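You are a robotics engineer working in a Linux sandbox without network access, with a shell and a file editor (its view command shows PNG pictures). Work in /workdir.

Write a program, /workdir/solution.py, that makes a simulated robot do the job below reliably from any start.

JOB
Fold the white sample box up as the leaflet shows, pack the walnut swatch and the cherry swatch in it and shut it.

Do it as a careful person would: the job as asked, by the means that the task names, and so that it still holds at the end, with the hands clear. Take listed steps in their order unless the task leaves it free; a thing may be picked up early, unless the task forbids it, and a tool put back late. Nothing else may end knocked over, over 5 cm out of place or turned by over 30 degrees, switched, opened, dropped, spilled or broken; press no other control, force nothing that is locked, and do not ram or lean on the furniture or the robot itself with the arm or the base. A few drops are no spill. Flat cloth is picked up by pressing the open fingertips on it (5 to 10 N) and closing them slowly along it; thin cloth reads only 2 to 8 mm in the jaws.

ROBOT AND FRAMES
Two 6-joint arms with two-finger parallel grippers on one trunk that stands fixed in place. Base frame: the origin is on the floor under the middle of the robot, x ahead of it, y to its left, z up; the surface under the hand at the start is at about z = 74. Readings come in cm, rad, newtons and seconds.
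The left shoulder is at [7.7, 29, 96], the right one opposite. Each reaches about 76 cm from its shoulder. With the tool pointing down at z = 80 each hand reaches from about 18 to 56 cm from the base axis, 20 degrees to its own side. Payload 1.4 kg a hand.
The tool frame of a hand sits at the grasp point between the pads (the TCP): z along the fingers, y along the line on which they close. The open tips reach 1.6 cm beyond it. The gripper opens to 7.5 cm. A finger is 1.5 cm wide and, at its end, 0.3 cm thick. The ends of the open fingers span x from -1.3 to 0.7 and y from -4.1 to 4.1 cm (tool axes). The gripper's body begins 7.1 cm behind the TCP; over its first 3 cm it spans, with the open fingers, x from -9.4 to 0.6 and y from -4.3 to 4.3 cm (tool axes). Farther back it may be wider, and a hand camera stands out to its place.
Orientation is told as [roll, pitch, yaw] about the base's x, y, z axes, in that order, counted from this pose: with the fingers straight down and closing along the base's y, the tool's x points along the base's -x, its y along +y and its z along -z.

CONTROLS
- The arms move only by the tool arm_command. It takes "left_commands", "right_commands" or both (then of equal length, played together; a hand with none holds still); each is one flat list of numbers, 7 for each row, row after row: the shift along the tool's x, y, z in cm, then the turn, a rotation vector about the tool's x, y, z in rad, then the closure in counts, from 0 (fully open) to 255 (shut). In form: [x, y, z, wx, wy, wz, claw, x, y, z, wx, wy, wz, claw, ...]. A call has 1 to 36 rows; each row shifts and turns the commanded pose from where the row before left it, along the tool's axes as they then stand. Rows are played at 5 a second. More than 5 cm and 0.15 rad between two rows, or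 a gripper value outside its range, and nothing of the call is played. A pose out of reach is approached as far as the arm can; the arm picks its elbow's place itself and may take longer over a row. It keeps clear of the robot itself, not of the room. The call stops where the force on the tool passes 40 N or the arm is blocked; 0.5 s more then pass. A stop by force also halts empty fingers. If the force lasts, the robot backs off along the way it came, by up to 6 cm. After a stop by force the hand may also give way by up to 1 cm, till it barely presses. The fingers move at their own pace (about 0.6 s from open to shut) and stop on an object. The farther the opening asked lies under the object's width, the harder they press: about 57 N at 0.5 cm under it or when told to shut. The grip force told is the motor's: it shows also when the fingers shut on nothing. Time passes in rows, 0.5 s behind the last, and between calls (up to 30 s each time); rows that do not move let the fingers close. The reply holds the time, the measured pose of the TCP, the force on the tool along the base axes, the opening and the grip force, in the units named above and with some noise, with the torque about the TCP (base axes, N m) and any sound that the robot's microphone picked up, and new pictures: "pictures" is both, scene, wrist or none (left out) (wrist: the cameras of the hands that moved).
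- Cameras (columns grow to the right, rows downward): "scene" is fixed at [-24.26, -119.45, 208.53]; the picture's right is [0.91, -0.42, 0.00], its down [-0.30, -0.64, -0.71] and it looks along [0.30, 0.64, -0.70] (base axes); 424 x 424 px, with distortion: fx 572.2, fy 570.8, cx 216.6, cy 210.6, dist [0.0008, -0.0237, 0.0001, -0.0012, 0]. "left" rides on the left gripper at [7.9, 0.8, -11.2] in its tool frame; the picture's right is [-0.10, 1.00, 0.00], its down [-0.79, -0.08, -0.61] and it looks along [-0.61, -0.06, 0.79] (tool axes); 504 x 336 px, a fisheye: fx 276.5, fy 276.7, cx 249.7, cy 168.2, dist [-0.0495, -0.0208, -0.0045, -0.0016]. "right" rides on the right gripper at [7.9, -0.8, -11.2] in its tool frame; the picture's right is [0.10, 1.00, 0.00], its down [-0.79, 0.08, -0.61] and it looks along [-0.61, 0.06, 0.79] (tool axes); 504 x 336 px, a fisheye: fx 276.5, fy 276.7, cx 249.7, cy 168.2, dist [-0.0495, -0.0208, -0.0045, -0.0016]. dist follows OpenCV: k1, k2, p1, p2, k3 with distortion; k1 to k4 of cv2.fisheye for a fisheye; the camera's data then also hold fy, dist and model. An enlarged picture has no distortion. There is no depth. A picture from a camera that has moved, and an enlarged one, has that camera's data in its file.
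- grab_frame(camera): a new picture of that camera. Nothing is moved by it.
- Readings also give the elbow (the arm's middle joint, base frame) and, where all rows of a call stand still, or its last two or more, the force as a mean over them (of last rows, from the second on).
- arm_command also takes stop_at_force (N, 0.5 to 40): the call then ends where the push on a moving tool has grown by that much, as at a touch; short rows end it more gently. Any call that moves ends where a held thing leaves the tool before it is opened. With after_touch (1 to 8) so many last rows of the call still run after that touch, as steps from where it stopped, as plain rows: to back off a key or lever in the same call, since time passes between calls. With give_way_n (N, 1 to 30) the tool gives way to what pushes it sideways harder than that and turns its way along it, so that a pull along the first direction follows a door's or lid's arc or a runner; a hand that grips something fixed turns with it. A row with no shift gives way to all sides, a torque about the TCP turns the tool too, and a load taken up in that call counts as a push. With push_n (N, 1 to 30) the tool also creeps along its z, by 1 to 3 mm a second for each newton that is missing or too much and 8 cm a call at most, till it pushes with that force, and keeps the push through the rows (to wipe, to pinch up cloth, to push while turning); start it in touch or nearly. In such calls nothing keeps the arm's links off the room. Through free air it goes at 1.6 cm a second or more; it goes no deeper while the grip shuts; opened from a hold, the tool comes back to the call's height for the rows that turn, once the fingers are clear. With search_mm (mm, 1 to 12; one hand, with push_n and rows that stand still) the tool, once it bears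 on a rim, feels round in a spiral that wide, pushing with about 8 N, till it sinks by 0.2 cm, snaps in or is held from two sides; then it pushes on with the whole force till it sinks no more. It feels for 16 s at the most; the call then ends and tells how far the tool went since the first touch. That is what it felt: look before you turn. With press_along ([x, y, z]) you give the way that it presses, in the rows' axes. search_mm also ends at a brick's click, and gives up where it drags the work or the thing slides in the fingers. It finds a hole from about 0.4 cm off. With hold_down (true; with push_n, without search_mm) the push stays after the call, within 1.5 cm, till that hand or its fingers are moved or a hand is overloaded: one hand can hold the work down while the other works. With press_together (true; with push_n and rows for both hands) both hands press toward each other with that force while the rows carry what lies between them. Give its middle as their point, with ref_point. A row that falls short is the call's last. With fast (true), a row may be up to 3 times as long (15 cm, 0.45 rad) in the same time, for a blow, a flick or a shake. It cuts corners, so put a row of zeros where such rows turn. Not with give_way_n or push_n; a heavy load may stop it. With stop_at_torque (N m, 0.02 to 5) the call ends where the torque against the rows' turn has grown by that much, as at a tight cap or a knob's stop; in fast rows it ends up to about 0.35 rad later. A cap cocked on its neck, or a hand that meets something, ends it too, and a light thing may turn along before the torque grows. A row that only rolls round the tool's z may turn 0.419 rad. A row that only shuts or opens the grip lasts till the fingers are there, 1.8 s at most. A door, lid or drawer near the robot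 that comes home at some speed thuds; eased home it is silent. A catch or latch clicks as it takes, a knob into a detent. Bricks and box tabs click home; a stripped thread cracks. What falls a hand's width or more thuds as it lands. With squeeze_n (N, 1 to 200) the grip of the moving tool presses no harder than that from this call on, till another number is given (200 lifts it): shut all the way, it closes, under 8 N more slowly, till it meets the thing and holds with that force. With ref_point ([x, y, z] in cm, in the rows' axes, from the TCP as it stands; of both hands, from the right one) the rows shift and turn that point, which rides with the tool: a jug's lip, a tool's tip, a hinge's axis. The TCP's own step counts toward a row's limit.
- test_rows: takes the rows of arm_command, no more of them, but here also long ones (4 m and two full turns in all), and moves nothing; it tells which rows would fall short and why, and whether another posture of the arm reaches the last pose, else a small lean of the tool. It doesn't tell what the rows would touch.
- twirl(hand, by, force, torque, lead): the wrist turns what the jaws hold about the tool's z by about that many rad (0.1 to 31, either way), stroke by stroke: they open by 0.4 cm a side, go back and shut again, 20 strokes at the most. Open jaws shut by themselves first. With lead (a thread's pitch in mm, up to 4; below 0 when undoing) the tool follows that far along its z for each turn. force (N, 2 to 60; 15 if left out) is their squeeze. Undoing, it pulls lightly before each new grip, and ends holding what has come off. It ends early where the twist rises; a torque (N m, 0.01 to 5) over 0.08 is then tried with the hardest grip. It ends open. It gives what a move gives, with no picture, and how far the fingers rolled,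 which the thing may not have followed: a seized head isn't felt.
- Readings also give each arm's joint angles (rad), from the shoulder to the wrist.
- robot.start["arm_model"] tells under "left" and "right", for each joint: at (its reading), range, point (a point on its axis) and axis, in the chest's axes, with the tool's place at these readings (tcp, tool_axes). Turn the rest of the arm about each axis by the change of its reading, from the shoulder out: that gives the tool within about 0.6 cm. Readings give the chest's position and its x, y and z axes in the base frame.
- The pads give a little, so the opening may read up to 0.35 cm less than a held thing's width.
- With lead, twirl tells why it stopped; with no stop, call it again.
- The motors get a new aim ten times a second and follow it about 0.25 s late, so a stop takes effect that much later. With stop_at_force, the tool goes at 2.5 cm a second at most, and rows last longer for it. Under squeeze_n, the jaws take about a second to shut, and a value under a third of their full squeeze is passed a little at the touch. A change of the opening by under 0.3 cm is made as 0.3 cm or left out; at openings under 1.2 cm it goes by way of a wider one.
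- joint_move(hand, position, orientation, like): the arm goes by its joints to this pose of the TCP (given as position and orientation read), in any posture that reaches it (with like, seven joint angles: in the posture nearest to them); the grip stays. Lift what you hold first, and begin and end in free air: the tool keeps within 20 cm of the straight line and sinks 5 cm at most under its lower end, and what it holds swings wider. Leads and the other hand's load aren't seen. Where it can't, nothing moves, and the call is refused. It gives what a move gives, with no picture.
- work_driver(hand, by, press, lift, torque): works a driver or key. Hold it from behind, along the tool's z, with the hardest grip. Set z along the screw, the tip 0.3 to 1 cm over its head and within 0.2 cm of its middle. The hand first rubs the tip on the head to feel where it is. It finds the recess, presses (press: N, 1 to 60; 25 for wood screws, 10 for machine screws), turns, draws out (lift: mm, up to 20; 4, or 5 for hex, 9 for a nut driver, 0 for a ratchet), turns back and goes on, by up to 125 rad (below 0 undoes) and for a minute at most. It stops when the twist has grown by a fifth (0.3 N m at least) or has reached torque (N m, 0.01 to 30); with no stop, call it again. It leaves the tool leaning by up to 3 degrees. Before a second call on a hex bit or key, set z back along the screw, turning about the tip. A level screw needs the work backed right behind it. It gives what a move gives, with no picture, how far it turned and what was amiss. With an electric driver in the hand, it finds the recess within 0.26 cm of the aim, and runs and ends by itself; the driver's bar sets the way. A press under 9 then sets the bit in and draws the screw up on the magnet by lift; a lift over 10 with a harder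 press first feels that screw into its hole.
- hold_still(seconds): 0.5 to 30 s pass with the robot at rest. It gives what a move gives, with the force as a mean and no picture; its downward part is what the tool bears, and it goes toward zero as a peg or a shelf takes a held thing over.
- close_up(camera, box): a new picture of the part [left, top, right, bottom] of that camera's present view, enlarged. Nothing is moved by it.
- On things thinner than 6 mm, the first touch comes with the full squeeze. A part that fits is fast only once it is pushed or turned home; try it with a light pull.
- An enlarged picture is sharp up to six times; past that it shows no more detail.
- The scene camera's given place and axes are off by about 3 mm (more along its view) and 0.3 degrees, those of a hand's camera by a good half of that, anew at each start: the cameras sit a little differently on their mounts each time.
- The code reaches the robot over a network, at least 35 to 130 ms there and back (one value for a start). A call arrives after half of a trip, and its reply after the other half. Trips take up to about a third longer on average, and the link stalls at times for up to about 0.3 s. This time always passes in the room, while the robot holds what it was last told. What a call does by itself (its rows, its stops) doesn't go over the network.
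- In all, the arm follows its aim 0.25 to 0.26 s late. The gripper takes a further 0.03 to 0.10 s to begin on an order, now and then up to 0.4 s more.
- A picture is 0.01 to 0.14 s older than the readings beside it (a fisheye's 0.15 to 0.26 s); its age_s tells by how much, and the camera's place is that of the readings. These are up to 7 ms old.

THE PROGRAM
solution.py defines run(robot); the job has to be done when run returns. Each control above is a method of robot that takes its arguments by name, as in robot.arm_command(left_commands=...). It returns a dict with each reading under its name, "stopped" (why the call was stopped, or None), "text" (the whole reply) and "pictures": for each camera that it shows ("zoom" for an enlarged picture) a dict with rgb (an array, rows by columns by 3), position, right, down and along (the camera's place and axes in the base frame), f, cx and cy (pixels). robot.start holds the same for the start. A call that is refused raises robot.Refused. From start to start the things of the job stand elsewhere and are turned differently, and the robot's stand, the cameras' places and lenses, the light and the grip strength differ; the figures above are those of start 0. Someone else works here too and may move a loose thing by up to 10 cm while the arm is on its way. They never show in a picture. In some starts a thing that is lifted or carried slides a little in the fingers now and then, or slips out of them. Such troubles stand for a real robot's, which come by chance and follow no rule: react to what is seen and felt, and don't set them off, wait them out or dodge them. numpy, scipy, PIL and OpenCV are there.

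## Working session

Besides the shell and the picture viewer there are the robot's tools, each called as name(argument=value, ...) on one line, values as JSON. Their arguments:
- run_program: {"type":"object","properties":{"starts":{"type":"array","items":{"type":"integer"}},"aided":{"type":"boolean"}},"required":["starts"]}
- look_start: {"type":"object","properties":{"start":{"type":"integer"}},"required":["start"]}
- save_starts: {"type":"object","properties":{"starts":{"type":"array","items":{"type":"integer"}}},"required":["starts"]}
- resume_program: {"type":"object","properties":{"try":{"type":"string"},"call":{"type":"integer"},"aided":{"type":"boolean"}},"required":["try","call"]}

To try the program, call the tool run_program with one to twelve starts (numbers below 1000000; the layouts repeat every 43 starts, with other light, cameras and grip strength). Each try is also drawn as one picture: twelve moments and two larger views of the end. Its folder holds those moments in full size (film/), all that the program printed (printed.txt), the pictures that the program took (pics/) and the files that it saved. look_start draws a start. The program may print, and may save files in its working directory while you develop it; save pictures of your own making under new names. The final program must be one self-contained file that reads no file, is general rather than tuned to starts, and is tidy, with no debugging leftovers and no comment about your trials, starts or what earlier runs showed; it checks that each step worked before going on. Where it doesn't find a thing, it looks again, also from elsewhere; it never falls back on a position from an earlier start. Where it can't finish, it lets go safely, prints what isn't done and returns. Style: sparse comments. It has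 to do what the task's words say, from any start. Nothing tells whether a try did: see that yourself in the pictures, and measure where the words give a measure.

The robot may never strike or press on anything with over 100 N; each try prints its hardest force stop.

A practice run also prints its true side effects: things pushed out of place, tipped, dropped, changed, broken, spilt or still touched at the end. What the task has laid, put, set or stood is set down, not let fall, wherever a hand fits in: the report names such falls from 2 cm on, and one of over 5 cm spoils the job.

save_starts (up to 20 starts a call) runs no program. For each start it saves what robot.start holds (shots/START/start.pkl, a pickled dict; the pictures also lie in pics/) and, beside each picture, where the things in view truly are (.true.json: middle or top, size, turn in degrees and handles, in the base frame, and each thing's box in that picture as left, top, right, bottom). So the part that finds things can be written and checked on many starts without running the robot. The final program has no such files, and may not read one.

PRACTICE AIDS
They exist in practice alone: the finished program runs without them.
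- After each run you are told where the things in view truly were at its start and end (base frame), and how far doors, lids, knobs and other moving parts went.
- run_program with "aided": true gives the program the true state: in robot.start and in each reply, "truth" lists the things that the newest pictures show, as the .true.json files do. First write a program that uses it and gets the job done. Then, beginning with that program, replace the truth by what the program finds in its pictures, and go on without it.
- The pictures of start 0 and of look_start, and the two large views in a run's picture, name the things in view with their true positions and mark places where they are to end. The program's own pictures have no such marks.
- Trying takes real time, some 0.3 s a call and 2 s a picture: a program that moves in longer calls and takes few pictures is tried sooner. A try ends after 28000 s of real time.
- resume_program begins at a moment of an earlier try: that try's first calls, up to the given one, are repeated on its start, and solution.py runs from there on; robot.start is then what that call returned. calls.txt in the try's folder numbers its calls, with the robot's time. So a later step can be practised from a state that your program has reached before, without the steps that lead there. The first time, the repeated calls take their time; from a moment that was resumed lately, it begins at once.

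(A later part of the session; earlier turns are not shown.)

```bash
cd /workdir && ls && cat src/80_job.py
```

```text
dev
lg.sh
lg2.sh
lg3.sh
lg4.sh
mk.sh
mont.py
old
pics
runs
sh.sh
shots
solution.py
src
start0
tr.sh
view
# The job

Chore = namedtuple('Chore', 'do task outcomes')  # the first outcome is the one hoped for


def chore(do, task, *details, outcomes):
    return Chore(do, lambda shape: task(shape, *details), outcomes)


class Job(Mover):
    drives = 0  # how often the rolled wall has been driven down
    limp = False  # the front flap was curled and has just been laid out again
    squeezed = False  # it has been pinched shut since it was last laid out

    def work(self, lines, names):
        """Do the chores that lines(name) says are left, those of a name in one place, moving the box as needed."""
        tries, begun, do = Counter(), None, None
        while pending := {name: line for name in sorted(names, key=lambda name: name != begun) if (line := lines(name))}:
            tasks = {}
            for name, line in pending.items():
                shape, tasks[name] = self.box.shape(), []
                for _, task, outcomes in line:
                    tasks[name].append(task(shape))
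                    shape = shape.folded(outcomes[0])
            name = next((name for name in tasks if self.ease(
                tasks[name], max(FAIR + 0.2 * (name != begun) - 0.25 * tries[name, None], BARE))), None)
            if name and pending[name][0].do == do and tries[name, do] == 3:
                name = None
            begun, course = (name, None) if name else self.best_move(tasks)
            do, _, outcomes = pending[name][0] if name else (None, None, [{}])
            tries[begun, do] += 1
            if tries[begun, do] > 7:
                raise Trouble(f'the {begun} would not stay folded' if name else f'the {begun} is out of reach')
            unchanged = {crease: self.box.angle(crease) for crease in outcomes[0]}
            try:
                if name:
                    task = tasks[name][0]
                    task.liking += self.random.normal(0, 0.1 * (tries[name, do] - 1), len(task.liking))
                    plan = self.plan(task)
                    self.trace_plan(name, do, plan)  # DEV
                    do(task, plan)
                    self.let_go(*self.arms.values())
                    self.inspect(*outcomes, unchanged)
                elif course and tries[begun, do] != 3:
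                    self.relocate(course)
                else:
                    self.clear(-32)
            except (Trouble, self.robot.Refused) as trouble:
                self.trace_trouble(trouble)  # DEV
                self.withdraw()
                if name:
                    self.inspect(unchanged, *outcomes)
                else:
                    self.locate()
            self.trace_done()  # DEV

    def finish(self, lines, names):
        """As work, with a last look at each of these creases, since folding one may have upset another."""
        for _ in range(3):
            self.work(lines, names)
            for name in names:
                self.inspect(*({name: self.box.angle(name) - less} for less in (0, 20, 45)))
            if not any(map(lines, names)):
                return
        raise Trouble('the flaps would not stay folded')

    def prepare(self, task, plan):
        """Set the helping hand and bring the working one to its first step; gives it with its steps."""
        arm, other, shape = plan.arm, self.other(plan.arm), self.box.shape()
        if plan.help is None:
            self.park(other)
        elif not other.holding:
            self.hold(other, task.helper.way(shape, plan.help)[0])
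        self.reach(arm, task.way(shape, plan.option)[0], wait=2)
        self.confirm(arm)
        return arm, task.way(self.box.shape(), plan.option)

    def pinch_up(self, task, plan):
        arm, steps = self.prepare(task, plan)
        self.near(arm, steps[1])
        self.go(arm, steps[2:4], pace=2)
        self.grip(arm, 0, wait=1, touch=True, squeeze_n=18)
        shift = (arm.where(steps[4].point) - steps[4].at) * [1, 1, 0]
        steps = [step._replace(at=step.at + shift) for step in steps]
        self.go_shut(arm, steps[4:9], pace=3)
        self.go(arm, steps[9:], pace=3, wait=2, squeeze_n=200)

    def carry_over(self, task, plan):
        arm, steps = self.prepare(task, plan)
        self.near(arm, steps[1])
        self.go(arm, steps[2:3])
        self.follow({arm: steps[3:-4]}, gain=0.5 if task.stroke is raise_front else 0.7, tries=3)
        self.go(arm, steps[-4:], pace=3, wait=1)

    def turn_ear(self, task, plan):
        arm, steps = self.prepare(task, plan)
        if self.box.angle(plan.option[0]) < 70:
            self.near(arm, steps[1])
            self.follow({arm: steps[2:9]}, gain=0.5)
            self.go(arm, steps[9:12], pace=3)
        self.go(arm, steps[12:14], pace=3)
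        self.follow({arm: steps[14:15] * 2})
        self.go(arm, steps[15:], pace=3, wait=2)

    def roll_over(self, task, plan):
        arm, steps = self.prepare(task, plan)
        self.clicks, self.drives, self.limp = 0, 0, False
        self.near(arm, steps[1])
        self.follow({arm: steps[2:-3]}, gain=0.5)
        self.squeezed = True
        for squeeze in (25, 35, 45, 55):
            if arm.width > 1.15:
                self.go_shut(arm, steps[-3:-2], wait=5, squeeze_n=squeeze)
        for squeeze, push in ((12, 14), (6, 10)):
            self.go_shut(arm, [steps[-3]._replace(force=-push * Z)], pace=1.5, wait=4, squeeze_n=squeeze)
        self.go(arm, steps[-2:-1], wait=1, squeeze_n=200)
        self.go(arm, steps[-1:], pace=3, wait=2)

    def unroll(self, task, plan):
        self.limp, self.squeezed = True, False
        self.carry_over(task, plan)

    def lock(self, task, plan):
        arm, steps = self.prepare(task, plan)
        self.near(arm, steps[1])
        for i in (2, 3, 4):
            self.go_shut(arm, steps[i:i + 1], pace=1.5, wait=4, squeeze_n=12)
            shift = (arm.where(steps[i].point) - steps[i].at) * [1, 1, 0]
            steps = [step._replace(at=step.at + shift) for step in steps]
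        self.go(arm, steps[5:6], wait=1, squeeze_n=200)
        self.go(arm, steps[6:8], pace=3, wait=2)
        self.near(arm, steps[8], 0.12)
        for step in steps[9:13]:
            self.go(arm, [step], pace=1.5, wait=2)
            self.trace(arm, step, step.at - arm.where(step.point))  # DEV
            if arm.where()[2] < self.table + WALL - 0.8:
                break
        else:
            self.drives += 1
        self.go(arm, steps[13:], pace=3, wait=2)

    def lift(self, task, plan):
        arm, steps = self.prepare(task, plan)
        self.near(arm, steps[1], 0.3)
        self.grip(arm, 0, wait=0, squeeze_n=9)
        self.follow({arm: steps[3:-4]}, gain=0.4)
        self.go(arm, steps[-4:-2], pace=2.5)
        self.go(arm, steps[-2:], pace=2.5, wait=2, squeeze_n=200)

    def swing(self, task, plan):
        arm, steps = self.prepare(task, plan)
        self.go(arm, steps[1:2], wait=1)
        self.follow({arm: steps[2:-4]}, gain=0.4)
        self.go(arm, steps[-4:], pace=2.5, wait=2)

    def shut(self, task, plan):
        other, half = self.other(plan.arm), {'lid': 63, 'back': 90, 'tuck': self.box.angle('tuck')}
        self.reach(other, task.helper.way(self.box.shape(), plan.help)[0], wait=2)
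        self.confirm(other)
        tuck = task.helper.way(self.box.shape().folded(half), plan.help)
        self.near(other, tuck[1])
        self.go(other, tuck[2:3])
        other.holding = tuck[2]
        arm, swing = self.prepare(task, plan)
        self.go(arm, swing[1:2], wait=1)
        self.follow({arm: swing[2:11]}, gain=0.4)
        other.holding = None
        self.go(other, [tuck[1], *tuck[3:6]], wait=2)
        self.box.expect(half, 4)
        self.box.may_have_moved(0.5, 2)
        self.look(other, half, reach=0)
        if self.box.angle('back') + self.box.angle('lid') < 140:
            raise Trouble('the lid has slipped off the fingers')
        shape = self.box.shape()
        swing, tuck, v = task.way(shape, plan.option), task.helper.way(shape, plan.help), shape.R[0, :, 1]
        self.near(other, tuck[6])
        self.follow({other: tuck[7:9]}, gain=0.5)
        self.go(arm, swing[11:14], pace=3)
        self.near(arm, swing[14])
        backing = [swing[15]._replace(force=-v * (v @ step.force)) for step in tuck[9:-3]]
        self.follow({other: tuck[9:-3], arm: backing}, gain=0.5)
        self.go(arm, [swing[14], swing[13], swing[16]], pace=3)
        self.near(arm, swing[17], 0.4)
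        self.follow({arm: swing[18:]}, pace=2)
        self.follow({other: tuck[-3:]}, pace=2)
        arm.holding = swing[-1]

    def press_flush(self, task, plan):
        arm, steps = self.prepare(task, plan)
        self.near(arm, steps[1])
        for step in steps[2:-2]:
            self.go(arm, [step], pace=1.5, wait=1)
            self.trace(arm, step, step.at - arm.where(step.point))  # DEV
            if arm.where(step.point)[2] < steps[-2].at[2] + 0.15:
                break
        self.go(arm, steps[-2:], pace=2, wait=3)

    def flap_chores(self, name):
        limit, enough, rests = FLAPS[name.split()[-1]]
        ears = [ear for ear in EARS if BLANK[ear][0] == name]
        outcomes = [{name: rest} | dict.fromkeys(ears, bent) for rest, bent in rests]
        line = [chore(self.pinch_up, nipping, name, outcomes=[{name: 14}]),
                chore(self.carry_over, sweeping, name, limit, outcomes=outcomes)]
        return line[np.searchsorted([RAISED, enough], self.box.angle(name)):]

    def ear_chores(self, name):
        side = BLANK[name][0]
        done = self.box.angle(name) > 70 and (self.box.angle(side) > 78 or 'back' in name)
        outcomes = [{name: ear, side: wall} for ear, wall in ((90, 87), (90, 68), (60, 85), (25, 85))]
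        return [] if done else [chore(self.turn_ear, turning_in, name, outcomes=outcomes)]

    def front_chores(self, name):
        def folds(*angles):
            return [dict(zip(FRONT, three)) for three in angles]

        front, top, inner = (self.box.angle(name) for name in FRONT)
        curled = top + inner > (80 if self.squeezed else 102)
        line = [chore(self.pinch_up, nipping, 'inner', outcomes=[{'inner': 12}]),
                chore(self.carry_over, fronting, raise_front, outcomes=folds((47, 36, 18), (25, 20, 15))),
                chore(self.roll_over, fronting, roll_front, self.limp or curled,
                      outcomes=folds((90, 79, 100), (51, 48, 63), (52, 56, 26), (20, 28, 40))),
                chore(self.lock, locking, outcomes=folds((90, 88, 91), (51, 52, 61)))]
        if name == 'inner':
            return line[:int(inner < RAISED)]
        if front > 75:
            return [] if self.drives > (0 if self.clicks >= 2 else 2) else line[3:]
        if curled:
            return [chore(self.unroll, fronting, unroll_front, outcomes=folds((15, 14, 26), (25, 25, 45)))] + line[2:]
        return line[2 if front > 30 or self.limp else int(front + top + inner > RAISED):]

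    def lid_chores(self, name):
        def folds(*angles):
            return [dict(zip(LID, some)) for some in angles]

        tuck = self.box.angle('tuck')
        line = [chore(self.lift, lifting, outcomes=folds((14, 0))),
                chore(self.swing, swinging, False, outcomes=folds((34, 0, min(tuck, 46)), (22, 0, tuck))),
                chore(self.shut, swinging, True,
                      outcomes=folds((88, 94, 86), (87, 81, 92), (38, 38, 65), (50, 45, 65), (38, 20, 55))),
                chore(self.press_flush, closing, outcomes=folds((88, 94, 86), (87, 82, 90), (50, 45, 65)))]
        back, lid = self.box.angle('back'), self.box.angle('lid')
        stage = np.searchsorted([RAISED, 25, 160, 177.5] if tuck > 72 else [RAISED, 25], back + lid)
        if name == 'back wall':
            return line[stage:3] if stage < 2 else []
        return line[stage:]

    def steps(self):
        """Yields what is to be done next, and does it."""
        yield 'finding the things'
        self.survey()
        self.clear(-25)
        yield 'folding the box'
        self.work(self.front_chores, ['inner'])
        self.work(self.flap_chores, SIDES)
        self.finish(self.ear_chores, EARS)
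        self.work(self.front_chores, ['front wall'])
        self.finish(self.flap_chores, WINGS + ['tuck'])
        self.work(self.lid_chores, ['back wall'])
        yield 'packing the swatches'
        self.pack()
        yield 'shutting the lid'
        self.work(self.lid_chores, ['lid'])


RAISED = 7
FLAPS = {'side': (180, 78, ((87, -36), (84, -20), (70, 0), (50, 0), (30, 0))),
         'wing': (180, 86, ((93, 0), (75, 0), (55, 0), (35, 0))),
         'tuck': (108, 40, ((53, 0), (35, 0)))}  # how far to bend, where it must stay, where it and its ears may stay


def run(robot):
    job, step = Job(robot), None
    try:
        for step in job.steps():
            pass
    except (Trouble, robot.Refused) as trouble:
        print(f'Not done from {step} on: {trouble}.')
        with suppress(Trouble, robot.Refused):
            job.withdraw()
    for arm in job.arms.values():
        with suppress(Trouble, robot.Refused):
            job.park(arm)
```

```bash
cd /workdir && cat src/60_strokes.py && cat src/78_move.py
```

```text
# Strokes: each gives a list of (step, creases' angles there)

MOMENT = 17.0  # N cm that it takes to bend a long crease
WALL = 4.72
LENGTH = {'side': WALL, 'inner': 4.34, 'tuck': 3.87, 'wing': 3.9}
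PRESSING = {True: ((146, 8, 243), (152, 13, 248), (158, 17, 253), (164, 21, 257), (168, 25, 261)),
            False: ((152, 6, 239), (163, 7, 248), (172, 9, 257), (175, 12, 260))}  # angle, force, its direction


class Across:
    """A hand set across a crease of the base, its inner finger towards the base."""
    INNER, OUTER = -1, 1

    def __init__(self, shape, name, along, body, pitch):
        i = NAMES.index(name)
        R, t = shape.R[PARENT[i]], shape.t[PARENT[i]]
        self.origin = R @ (CREASE[i] + along * np.abs(HINGE[i])) + t
        self.out, self.axis, self.up = R @ WAY[i], R @ HINGE[i], R[:, 2]
        yaw = bearing(self.axis * body)
        self.R = down(yaw, pitch, yaw)
        self.spread = np.sign(self.out @ self.R[:, 1]) * V / 2
        self.tip = lowest(self.R)

    def ray(self, degrees):
        return np.cos(rad(degrees)) * self.out + np.sin(rad(degrees)) * self.up

    def on(self, r, degrees, off=CARD / 2):
        """A point on the outer face of the flap."""
        return self.origin + r * self.ray(degrees) + off * self.ray(degrees - 90)

    def step(self, finger, at, width, roll=0, force=ZERO, torque=ZERO):
        return Step(at, turn(self.axis, roll) @ self.R, self.tip + finger * width * self.spread, width, force, torque)


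def nip(shape, name, along, body, pitch):
    """One finger pins the crease while the other grips the flat flap's edge, and the hand rolls."""
    hand, length = Across(shape, name, along, body, pitch), LENGTH[name.split()[-1]]
    at, width = hand.on(-0.6, 0, -CARD), length + 1.5
    steps = [hand.step(hand.INNER, at + height * Z, width, -2.5) for height in (2.5, 0.7, 0)]
    steps.append(hand.step(hand.INNER, at, width, -2.5, -23 * Z, -4 * width * hand.axis))
    for roll in np.linspace(6, 37, 5):
        steps.append(hand.step(hand.INNER, at, length + 0.4, roll, -22 * Z, MOMENT * hand.axis))
    steps += [hand.step(hand.INNER, at, width + 0.3, 30, -8 * Z), hand.step(hand.INNER, at + 0.5 * Z, OPEN, 15),
              hand.step(hand.INNER, at + 4 * Z, OPEN, 0)]
    return [(step, {}) for step in steps]


def sweep(shape, name, limit, along, body, pitch, leans):
    """The outer finger's pad carries a slightly raised flap up and over, and presses it down."""
    hand, first, kind = Across(shape, name, along, body, pitch), shape.angle(name), name.split()[-1]
    length, moment = LENGTH[kind], MOMENT * (0.88 if kind == 'side' else 0.82)
    depth = np.clip(length * np.sin(rad(first)) - 0.2, 0.6, 1.4)

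    def posture(degrees):
        return np.interp(degrees, [30, 80], [5, 3]), -np.interp(degrees, [30, 110], leans)

    def carrying(degrees, load, away=0.0):
        width, roll = posture(degrees)
        if degrees < 90 + roll:
            at, r = hand.on(length, degrees) - depth * hand.ray(90 + roll), length
        else:
            at, r = hand.on(length - 1.3, degrees), length - 1.3
        grip = np.interp(degrees, [25, 65], [4, 0]) * (load > 0)
        force = load * moment / r * hand.ray(degrees + 90) - grip * hand.ray(degrees)
        return hand.step(hand.OUTER, at + away * hand.out, width, roll, force), {name: degrees}

    before, after = carrying(first, 0, 1.2), carrying(min(65, 0.45 * limit), 0, 0.6)
    steps = [(before[0].raised(2.5), before[1]), before, carrying(first, 0, -0.2), carrying(first, 0.2)]
    top = min(limit, 141)
    steps += [carrying(first + f * (top - first), min(1, 0.4 + 3 * f)) for f in np.linspace(0, 1, 10)[1:]]
    for degrees, press, way in PRESSING[kind == 'side']:
        if degrees <= limit:
            steps.append((hand.step(hand.OUTER, hand.on(length - 1.0, degrees), *posture(degrees), press * hand.ray(way)),
                          {name: degrees}))
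    return steps + [carrying(top - 1, 0.3), carrying(top - 36, 0.3), after, (after[0].raised(4), after[1])]


def press(shape, spot, force, width, yaw, lean, towards):
    """The fingertips hold the card down; the directions are counted from the box's u."""
    own = bearing(shape.R[0, :, 0])
    R = down(own + yaw, lean, own + towards)
    return [(Step(shape.at(*spot, CARD), R, lowest(R), width, -force * Z), {})]


def drag(shape, way, angle, spot, force, width, yaw, pitch):
    """The fingertips press on the card and take it along."""
    first, centre = press(shape, spot, force, width, yaw, pitch, yaw)[0][0], shape.t[0]
    steps = [first.moved(*motion(centre, f * way, f * angle))
             for f in np.linspace(0, 1, 2 + int(max(norm(way) / 4, abs(angle) / 10)))]
    return [(first, {})] + [(step._replace(force=step.force + 0.4 * force * unit(step.at - before.at)), None)
                            for before, step in zip(steps, steps[1:])]


def gaze(shape, target, distance, yaw, lean):
    """The hand's camera looks at a point, past the fingers."""
    return [(Step(target, down(yaw, lean, yaw), np.array([6, 0, distance - 11.2])), {})]


def fold_ear(shape, name, body, lean):
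    """One fingertip sweeps an ear round to its side wall. The hand turns so that no slanted flank of the finger
    meets the ear's top edge, which would push the wall over instead. Last it sets the wall upright again."""
    i = NAMES.index(name)
    side, first = NAMES[PARENT[i]], -42 if shape.angle(name) < 10 else min(shape.angle(name), 70) - 25
    way, inwards = shape.R[0] @ WAY[i], -shape.R[0] @ WAY[PARENT[i]]
    origin, sense = shape.at('base', CREASE[PARENT[i], 0], CREASE[i, 1], 1.4), cross(way, inwards)[2]
    slant = WALL * np.cos(rad(min(shape.angle(side), 88)))

    def finger(degrees, off, push=0.0, r=4.3):
        ray, ahead = (np.cos(a) * way + np.sin(a) * inwards for a in rad([degrees, degrees + 90]))
        turned = np.interp(degrees, [-45, 0, 90, 165], [-10, 25, 55, 90] if body > 0 else [0, 40, 45, 0])
        width = np.interp(degrees, [0, 90], [6.5, 3.5])
        R = down(bearing(body * way) + sense * turned, lean, bearing(-way))
        step = Step(origin + r * ray - off * ahead, R, TIP - sense * body * width / 2 * V, width, push * ahead)
        return step, {name: degrees, side: 86}

    def wall(outside, height, push=0.0):
        R, at = down(bearing(body * way), lean, bearing(-way)), origin - 2 * way - outside * inwards + height * Z
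        return Step(at, R, TIP - sense * body * 2.5 * V, 5.0, push * inwards), {name: 90, side: 86}

    before, after = finger(first, slant + 1.6), finger(125, 1.2)
    steps = [finger(first + f * (152 - first), 0.5, 1.7) for f in (0.12, 0.3, 0.53, 0.7, 0.86, 1)]
    steps += [finger(175, 0.5, 2.0, 3.9), finger(150, 0.8), after, (after[0].raised(5), after[1])]
    steps += [wall(2.2, 5), wall(2.2, 2), wall(0.1, 2, 2.0), wall(1.5, 2), wall(1.5, 5.5)]
    return [(before[0].raised(5), before[1]), before, *steps]


def on_inner(shape, along, front, top, inner, inset):
    """A point on the outer face of the inner wall, the way into that face, and the creases' angles."""
    folds = {'front': front, 'top': top, 'inner': inner}
    folded = shape.folded(folds)
    return folded.at('inner', along, -17.88 + inset, 0), folded.axes('inner')[:, 2], folds


def raise_front(shape, along, body, pitch):
    """The outer pad carries the front flap up, stands it against the ears and bends its top over."""
    hand, lean, width = Across(shape, 'front', along, body, pitch), 25, 4.5
    first = np.array([shape.angle(name) for name in ('front', 'top', 'inner')])
    depth = np.clip((on_inner(shape, along, *first, 0)[0][2] - shape.t[0, 2]) / np.cos(rad(lean)), 0.3, 1.3)

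    def carrying(angles, push, grip=0.0, away=0.0):
        at, into, folds = on_inner(shape, along, *angles, np.interp(sum(angles), [65, 65.1, 120], [0, 1.2, 2.5]))
        outwards = hand.ray(sum(angles))
        if sum(angles) < 90 - lean:
            outwards = unit(at - hand.origin)
            at, into = at - depth * hand.ray(90 - lean), cross(hand.axis, outwards)
        return hand.step(hand.OUTER, at + away * hand.out, width, -lean, push * into - grip * outwards), folds

    before, after, bent = carrying(first, 0, away=1.2), carrying((48, 38, first[2]), 0, away=0.6), first[1:] + [7, 11]
    steps = [(before[0].raised(2.5), before[1]), before, carrying(first, 0, away=-0.2)]
    steps += [carrying((first[0] + f * (90 - first[0]), *bent), 2.4, grip)
              for f, grip in ((0.08, 2.5), (0.2, 2), (0.35, 1), (0.55, 1), (0.78, 1), (1, 1))]
    steps += [carrying((94, top, first[2] + 18), 7.0, -2.0) for top in (25, 50, 72)]
    return steps + [carrying((80, 50, bent[1]), 1.5), carrying((62, 40, first[2]), 0.5), after, (after[0].raised(3), after[1])]


def roll_front(shape, along, body, pitch, limp):
    """The inner finger rolls the flap over the ears and down; the outer one follows and backs the front wall.
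    A flap that is limp from an earlier try would curl away: the hand leans far over and presses on the wall's top."""
    hand = Across(shape, 'front', along, body, pitch)
    first = np.array([shape.angle(name) for name in ('front', 'top', 'inner')])

    def rolling(angles, push, off, width=6.0, lean=15, back=0.0):
        at, into, folds = on_inner(shape, along, *angles, 3.3 if limp else np.interp(sum(angles), [110, 183], [2.2, 1.2]))
        return hand.step(hand.INNER, at - off * into, width, -lean, push * into - back * hand.out), folds

    def backing(r, width, lean, press, push=2):
        step = hand.step(hand.OUTER, hand.on(r, 90), width, -lean, -press * Z - push * hand.out)
        return step, {'front': 90, 'top': 90, 'inner': 70}

    if limp:
        touch, folds = rolling(first, 0, 0, 2.0, 45)
        steps = [(touch._replace(at=touch.at + far * hand.out + high * Z), folds) for far, high in ((6, 3), (1.6, 0.5))]
        steps += [rolling(first + [f * (90 - first[0]), 6 + 10 * f, 4 + 8 * f], 1.5 + 2 * f, 0.1, min(2 + 7 * f, 4.4), 45)
                  for f in (0.1, 0.3, 0.5, 0.7, 0.9)]
        steps += [backing(*way) for way in ((3.4, 2.4, 45, 3, 3), (3.2, 1.8, 45, 7, 3), (3.2, 1.3, 35, 13), (2.8, 1.3, 26, 18),
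                                             (2.1, 1.3, 13, 20), (1.4, 1.3, 4, 16), (1.4, 1.3, 0, 6))]
    else:
        steps = [rolling(first, 0, 1.6), rolling((70, *first[1:] + [5, 3]), 1.5, 0.3), rolling((88, 48, 22), 3, 0.2),
                 rolling((94, 60, 29), 5, 0.1, 5.5), rolling((93, 74, 33), 5.5, 0, 4.6, 15, 2),
                 rolling((93, 86, 37), 6, 0, 4.2, 12, 5), rolling((93, 90, 50), 6, 0, 3.6, 8, 7)]
        steps = [(steps[0][0].raised(3), steps[0][1]), *steps]
        steps += [backing(1.4, 3.5, 3, 9), backing(0.2, 3.3, 0, 12), backing(0.3, 3.3, 0, 0)]
    shut = hand.step(0, hand.on(0.75, 90, -0.4), 1.0)
    return steps + [(step, steps[-1][1]) for step in (shut, shut._replace(width=3.5), shut._replace(width=3.5).raised(6))]


def unroll_front(shape, along, body, pitch):
    """The inner finger gets under the end of a curled flap and lays it out flat again."""
    hand = Across(shape, 'front', along, body, pitch)
    first = min(hand.out @ (shape.at('inner', along, -17.88) - hand.origin) - 1.7, 2)
    return [(hand.step(hand.INNER, hand.origin + far * hand.out + height * Z, OPEN, 0, push * hand.ray(way)),
             {} if far == first else {'front': 0, 'top': 0, 'inner': 0})
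            for far, height, push, way in ((first, 9, 0, 0), (first, 3.3, 0, 0), (0.65 * first + 1.6, 3.3, 1.5, 0),
                                           (0.3 * first + 3.1, 3.3, 2.5, 0), (4.5, 3.2, 3, 0), (6.8, 2.7, 4, -25), (8.2, 1.6, 5, -55),
                                           (8.5, 0.2, 9, -90), (8.5, 0.2, 0, 0), (9, 3, 0, 0), (10, 6, 0, 0), (11, 9, 0, 0))]


def lock_front(shape, along, body, pitch):
    """A light pinch works the tabs down into their slots, and a push on the wall's top drives them home."""
    hand = Across(shape, 'front', along, body, pitch)
    pinch = [hand.step(0, hand.on(r, 90, -0.4), width, 0, -push * Z) for r, width, push in
             ((7, 3.5, 0), (1.3, 3.5, 0), (1.3, 1, 0), (1.3, 1, 14), (1.3, 1, 1), (1.3, 3.5, 1), (7, 3.5, 0))]
    drive = [hand.step(0, hand.on(r, 90, -0.6), 0.0, 0, -push * Z)
             for r, push in ((6.5, 0), (5.65, 0), (4.95, 5), (4.95, 12), (4.95, 20), (4.95, 28), (4.95, 0), (8.5, 0))]
    return [(step, {}) for step in pinch + drive]


def on_lid(shape, lid, back=None):
    """The blank with its lid swung to an angle, the back wall leading, and the creases' angles."""
    back = min(max(lid - 9, lid * 0.6), 90) if back is None else back
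    folds = {'back': back, 'lid': lid - back}
    return shape.folded(folds), folds


def lift_lid(shape, wing, body, lean):
    """A light pinch on a wing, which pivots between the pads, lifts the lid off the table."""
    v = shape.R[0, :, 1]

    def carrying(degrees, push=0.0, width=0.0, away=0.0):
        folded, folds = on_lid(shape, degrees)
        R = down(bearing(body * v), np.interp(degrees, [20, 58], [0, lean]), bearing(v))
        at = folded.at(wing, np.sign(CREASE[NAMES.index(wing), 0]) * 11.0, 20.5) - away * R[:, 2]
        return Step(at, R, TIP, width, push * folded.axes('lid')[:, 2]), folds

    steps = [carrying(0, 0, 3.5, 4), carrying(0, 0, 3.5), carrying(0)]
    steps += [carrying(degrees, min(degrees / 25, 1.3)) for degrees in (10, 26, 42, 58)]
    return steps + [carrying(42, 0.5), carrying(26), carrying(26, 0, 3.5), carrying(26, 0, 3.5, 4.5)]


def swing_lid(shape, along, yaw, lean, home):
    """Shut fingers get under the lid's end and swing it up until the back wall stands. On its way home they carry
    it on till the other hand takes it over, back the box up from behind, and last press the lid down.
    A lid that has been bent before is pushed next to its crease, or its wings would catch on the back ears."""
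    v, back, bent = shape.R[0, :, 1], shape.angle('back'), shape.angle('lid') > 28
    first = back + shape.angle('lid')

    def carrying(degrees, push, away=0.0):
        wall = np.interp(degrees, [first, max(first + 1, 148)], [back, 90]) if bent or degrees == first else None
        folded, folds = on_lid(shape, degrees, wall)
        R = down(bearing(v) + yaw, np.interp(degrees - 40 * bent, [50, 110], [lean, 30]), bearing(-v))
        flank = rad(max(degrees, 103 - lean))
        inwards, ahead = -np.cos(flank) * v - np.sin(flank) * Z, np.cos(flank) * Z - np.sin(flank) * v
        deep = np.interp(degrees, [149, 156], [13.7, 7.5]) if bent else np.interp(degrees, [105, 150], [3.3, 7.5])
        at = folded.at('lid', along, 28.2, 0) + deep * inwards - 0.35 * ahead
        return Step(at + away * v, R, TIP, 0.0, push * min(12 / (15.3 - deep), 2.6) * folded.axes('lid')[:, 2]), folds

    before = carrying(first, 0, 3.5)
    steps = [(carrying(first, 0, 5.5)[0].raised(2.5), before[1]), before]
    if not home:
        steps += [carrying(first + f * (102 - first), min(3 * f, 1.2)) for f in np.linspace(0, 1, 7)]
        after = carrying(36, 0, 4)
        return steps + [carrying(80, 0.5), carrying(55, 0), after, (after[0].raised(5), after[1])]
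    steps += [carrying(first + f * (156 - first), min(3 * f, 1.2)) for f in np.linspace(0, 1, 9)]
    last, folds = steps[-1]
    behind = [Step(shape.at('base', along, at, z), last.R, TIP, 0.0)
              for at, z in ((6, 11), (10.5, 8), (9.8, 3.5), (8.5, 3.5), (4.5, 8), (3, 6.3), (3, 5.6))]
    behind.append(behind[-1]._replace(force=-17 * Z - 2.5 * v))
    return steps + [(step, folds) for step in (last.raised(2), *behind[:4])] + [(step, None) for step in behind[4:]]


def tuck_in(shape, along, body, pitch):
    """The outer pad holds the lid down by its tuck, bends the tuck in over the front wall and goes down with it
    behind the wall. It is drawn out when the other hand presses on the lid."""
    hand, u = Across(shape, 'front', along, body, pitch), shape.R[0, :, 0]
    lid, first = shape.angle('lid'), shape.angle('tuck')

    def carrying(lid, tuck, moment=0.0, away=0.0, press=0.0, lean=14):
        folds = {'back': 90, 'lid': lid, 'tuck': tuck}
        folded = shape.folded(folds)
        at = folded.at('tuck', along, 28.13 + 2.6, 0)
        levers = [cross(u, at - folded.at(name, along, CREASE[NAMES.index(name), 1])) for name in ('lid', 'tuck')]
        force = np.linalg.solve([*levers, u], [11, moment, 0]) - press * Z if moment else ZERO
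        return hand.step(hand.OUTER, at - away * folded.axes('tuck')[:, 2], OPEN, -lean, force), folds

    steps = [(hand.step(hand.OUTER, shape.at('base', along, v, z), 0.0, -35), {'back': 45, 'lid': 0})
             for v, z in ((-10.5, 7), (-9.6, 2.2), (-8.7, 2.2), (-14, 7), (-13, 13))]
    steps += [carrying(lid, first, away=3), carrying(lid, first, away=1), carrying(lid + 2, first + 2, 2)]
    steps += [carrying(69, first + 6, 3)]
    steps += [carrying(69 + 2 * f, first + 6 + f * (102 - first), 3 + 11 * f) for f in (0.12, 0.3, 0.5, 0.7, 0.88, 1)]
    steps += [carrying(74.5, 108, 14, lean=17), carrying(79, 109, 14, lean=20), carrying(83, 110, 13, press=1, lean=21)]
    deep, folds = steps[-1]
    out = [deep._replace(at=deep.at + far * hand.ray(65), force=pull * Z) for far, pull in ((0, -1), (1.2, 4), (2.5, 2), (7, 0))]
    return steps + [(step, folds) for step in out]


def press_lid(shape, along, body, pitch):
    """Shut fingers press the lid down till it lies flush."""
    hand = Across(shape, 'front', along, body, pitch)
    first = min(shape.angle('back') + shape.angle('lid') - 90, 88)

    def top(lid, push=0.0, height=0.0):
        folds = {'back': 90, 'lid': lid}
        return hand.step(0, shape.folded(folds).at('lid', along, 26.3, 0) + height * Z, 0.0, -14, -push * Z), folds

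    steps = [top(first, 0, 3), top(first, 0, 0.8)]
    steps += [top(first + f * (90 - first), push) for f, push in ((0.5, 3), (1, 3), (1, 4.5), (1, 6), (1, 8), (1, 10), (1, 12), (1, 15))]
    return steps + [top(90), top(90, 0, 5)]


def grasp(pose, floor, above, opening, body, along, lean, towards):
    """The hand comes down on a swatch, with a finger beside each of its long sides."""
    R = down(pose[2] + body, lean, pose[2] + body + towards)
    at = np.array([*pose[:2], floor + 0.35 + opening / 2 * abs(R[2, 1])]) + along * heading(pose[2] + body)
    return [Step(at + 0.9 * R[:, 2] * [1, 1, 0] + height * Z, R, lowest(R), opening) for height in (above, 2.2, 0)]


def carry(shape, swatch, goal, body, flip, along, lean):
    steps = grasp(swatch.pose, swatch.floor, 6.5, 7.2, body, along, *lean) + grasp(*goal, 5.8, flip, along, *lean)
    return [(step, {}) for step in steps]


# Moving the box and the swatches

class Mover(Eyes):

    def hold(self, arm, step):
        self.reach(arm, step.raised(2.5), wait=2)
        self.confirm(arm)
        self.press(arm, step)

    def press(self, arm, step):
        self.near(arm, step.raised(0.7), 0.4)
        arm.holding = step
        self.go(arm, [step.raised(0), step], pace=2)

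    def draggers(self, way, angle):
        """For each hand that is needed, the steps that shift the box, and turn it if two hands can."""
        shape = self.box.shape()
        spots = [(name, u, v) for name, v in (('base', -4), ('base', 0), ('base', 4), ('front', -10.5), ('inner', -15.5),
                                              ('lid', 16), ('lid', 23)) for u in (-5, 0, 5) if name in shape.flat()]

        def ways(share, turned, force, width):
            task = Task(shape, drag, product([share * way], [turned], spots, [force], [width], range(-120, 121, 30),
                                             (-14, 0, 14, 28, 40)))
            for arm in self.arms.values():
                good, merit, balls = self.rate(arm, task)
                merit = np.where(merit > 0.2, merit - 0.3 * (1 + task.steps.R[good, 0, 2, 2]), -1)
                yield [(merit[i], arm, task.way(shape, task.options[good[i]]), balls[1, i])
                       for i in np.argsort(-merit)[:150] if merit[i] > 0]

        for share in () if settled(ZERO, angle) else (1, 0.6, 0.3):
            left, right = ways(share, share * angle, 8, 0.0)
            pairs = [(min(a[0], b[0], 1) + min(span, 30) / 20, a, b) for a, b in product(left, right)
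                     if (span := norm(a[2][0].at - b[2][0].at)) > 16]
            for _, a, b in sorted(pairs, key=lambda pair: -pair[0])[:600]:
                if min(map(ball_gap, a[3], b[3])) > 1.5:
                    return {a[1]: a[2], b[1]: b[2]}
        for share in (1, 0.6, 0.3):
            singles = sum(ways(share, 0, 9, 5.0), [])
            if singles:
                _, arm, steps, _ = max(singles, key=lambda way: way[0] - 0.03 * norm(way[2][0].at - shape.at('base', 0, 5)))
                return {arm: steps}
        raise Trouble('the box is out of reach')

    def slide(self, way, angle):
        """Drag the box; returns a hand that is above it."""
        strokes, centre = self.draggers(way, angle), self.box.shape().t[0]
        for arm, steps in strokes.items():
            if len(strokes) == 1:
                self.park(self.other(arm))
            self.hold(arm, steps[0])
        try:
            self.follow({arm: steps[1:] for arm, steps in strokes.items()}, pace=1)
        finally:
            before = np.array([steps[0].at for steps in strokes.values()])
            after = np.array([arm.where(steps[0].point) for arm, steps in strokes.items()])
            angle = (bearing(after[-1] - after[0]) - bearing(before[-1] - before[0]) + 180) % 360 - 180
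            way = after.mean(0) + turn(Z, angle) @ (centre - before.mean(0)) - centre
            self.box.x[[0, 1, 5]] += 0.85 * np.array([*way[:2], rad(angle)])
            self.box.may_have_moved(0.5 + 0.07 * norm(way), 3)
        for arm, steps in strokes.items():
            arm.holding = steps[-1]
        self.let_go(*strokes)
        return arm

    def relocate(self, course):
        for goal in [self.box.pose + move for move in course]:
            self.trace_move(goal)  # DEV
            left = [np.inf, np.inf]
            for _ in range(8):
                x, y, angle = goal - self.box.pose
                left.append(norm([x, y, angle / 3]))
                if settled([x, y], angle) or left[-1] > left[-3] - 0.5:
                    break
                self.locate(self.slide(np.array([x, y, 0]), angle))

    def vacant(self, pose, swatch):
        """Room that a swatch would have on the table."""
        balls = with_radii(swatch_border(pose, self.table), 0)
        return min(self.inland(balls).min(), self.box.shape().gap(balls),
                   *(block_gap(balls, *block) for thing, block in self.things.items() if thing is not swatch))

    def nudge(self, swatch):
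        """Drag a swatch that cannot be gripped where it lies to where it can."""
        top = Shape(np.eye(3), np.array([*swatch.pose[:2], swatch.floor + SWATCH[2] - CARD]), np.zeros(len(NAMES)))
        least = min(self.vacant(swatch.pose, swatch) - 0.2, 1.5)
        ways = [7 * heading(degrees) for degrees in range(0, 360, 20)]
        ways = [way for way in ways if all(self.vacant(swatch.pose + f * way, swatch) > least for f in (0.5, 1))]
        task = Task(top, drag, product(ways or [ZERO], [0], [('base', 0, 0)], [7], [2.0], range(-90, 91, 30), (*PITCHES, 40)),
                    liking=lambda way, *rest: -norm((swatch.pose + way)[:2] - [40, -25]) / 3)
        plan = self.plan(task)
        if not ways or plan.merit < BARE:
            raise Trouble('a swatch is out of reach')
        steps = task.way(top, plan.option)
        self.reach(plan.arm, steps[0].raised(2.5))
        self.press(plan.arm, steps[0])
        self.follow({plan.arm: steps[1:]}, pace=1)
        self.let_go(plan.arm)
        return steps[-1].at[:2]

    def carry(self, swatch, goals, least):
        """Carry a swatch to the best of the goals (pose, floor, height of the approach); returns where it went."""
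        shape = self.box.shape()
        task = carrying(shape, swatch, goals)
        merit, arm, option, _ = self.plan(task)
        if merit < least:
            return self.nudge(swatch)
        self.park(self.other(arm))
        self.reach(arm, task.way(shape, option)[0], wait=2)
        self.look(arm)
        seen = self.spot(self.view, swatch.pose, 4, swatch.floor)
        turned = seen and (seen.pose[2] - swatch.pose[2] + 90) % 180 - 90
        if not seen or norm(seen.pose[:2] - swatch.pose[:2]) > 2.5 or abs(turned) > 12:
            return swatch.pose[:2]
        seen.pose[2] = swatch.pose[2] + turned
        _, over, pick, above, close, put = task.way(shape, (seen, *option[1:]))
        self.near(arm, over)
        self.go(arm, [pick, pick._replace(force=-3 * Z)], pace=2, wait=1)
        self.grip(arm, 0, wait=0, squeeze_n=30)
        if abs(arm.width - SWATCH[1] + 0.15) > 0.45:
            raise Trouble('a swatch was missed')
        middles = seen.block[0] + np.multiply.outer([-4.6, -2.3, 0, 2.3, 4.6], heading(seen.pose[2]))
        arm.load = with_radii((middles - pick.tcp) @ pick.R, SWATCH[2] / 2)
        self.go_shut(arm, [over], pace=2)
        self.reach(arm, above)
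        self.near(arm, close._replace(width=0.0))
        self.go_shut(arm, [put, put._replace(force=-4 * Z)], pace=2, wait=1)
        arm.load = arm.load[:0]
        self.go(arm, [put, put], wait=1, squeeze_n=200)
        self.go(arm, [put.raised(7)], pace=3, wait=2)
        self.look(arm)
        pose, floor, _ = option[1]
        if seen := self.spot(self.view, pose, 3, floor):
            self.note(seen)
        return pose[:2]

    def deliver(self, goals):
        """Carry the swatches, walnut first, as long as goals(swatch) names places for one."""
        for attempt in range(12):
            left = [swatch for swatch in self.swatches if goals(swatch)]
            if not left:
                return
            swatch = min(left, key=lambda swatch: swatch.shade)
            places, place = goals(swatch), swatch.pose[:2]
            self.forget(swatch)
            try:
                place = self.carry(swatch, places, max(FAIR - 0.07 * attempt, BARE))
            except (Trouble, self.robot.Refused) as trouble:
                self.trace_trouble(trouble)  # DEV
                place = next((arm.where()[:2] for arm in self.arms.values() if len(arm.load)), place)
                self.withdraw()
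            self.find_swatches(first=[place])
        raise Trouble('a swatch could not be carried')

    def clear(self, verge):
        """Set the swatches aside to the right, out of the box's way, unless they lie beyond y = verge."""
        def aside(swatch):
            edge = swatch_border(swatch.pose, 0)[:, 1].max()
            poses = [np.array([x, y, 0]) for x, y in product(range(30, 55, 2), (-41, -37, -34, -31, -28, -22, -14))
                     if verge - 12 <= y < edge - 6 and edge > verge and swatch not in self.contents]
            poses = sorted((pose for pose in poses if self.vacant(pose, swatch) > 1.8),
                           key=lambda pose: pose[1] + abs(pose[0] - 50) / 3)
            return [(pose, self.table, 3.5) for pose in poses[:3] + poses[3::len(poses) // 3 + 1]]
        self.deliver(aside)

    def packed(self, swatch):
        shape = self.box.shape()
        u, v, _ = ((swatch_border(swatch.pose, 0) - shape.t[0]) @ shape.R[0]).T
        return np.abs(u).max() < 9 and -6.8 < v.min() and v.max() < 8.4

    def inside(self, swatch):
        """The free places in the box for a swatch that is not packed."""
        shape, (other,) = self.box.shape(), (other for other in self.swatches if other is not swatch)
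        taken = (other.pose[:2] - shape.t[0, :2]) @ shape.R[0, :2, 0]
        places = -np.sign(taken) * np.array([3.9, 4.3, 3.5]) if self.packed(other) else (3.9, -3.9)
        poses = [np.array([*shape.at('base', u, 1.0)[:2], self.box.pose[2] + 90]) for u in places]
        return [] if self.packed(swatch) else [(pose, self.table + CARD, 7) for pose in poses]

    def pack(self):
        self.review()
        self.deliver(self.inside)
        self.contents = {swatch: (swatch.pose - self.box.pose) @ turn(Z, self.box.pose[2]) for swatch in self.swatches}
```

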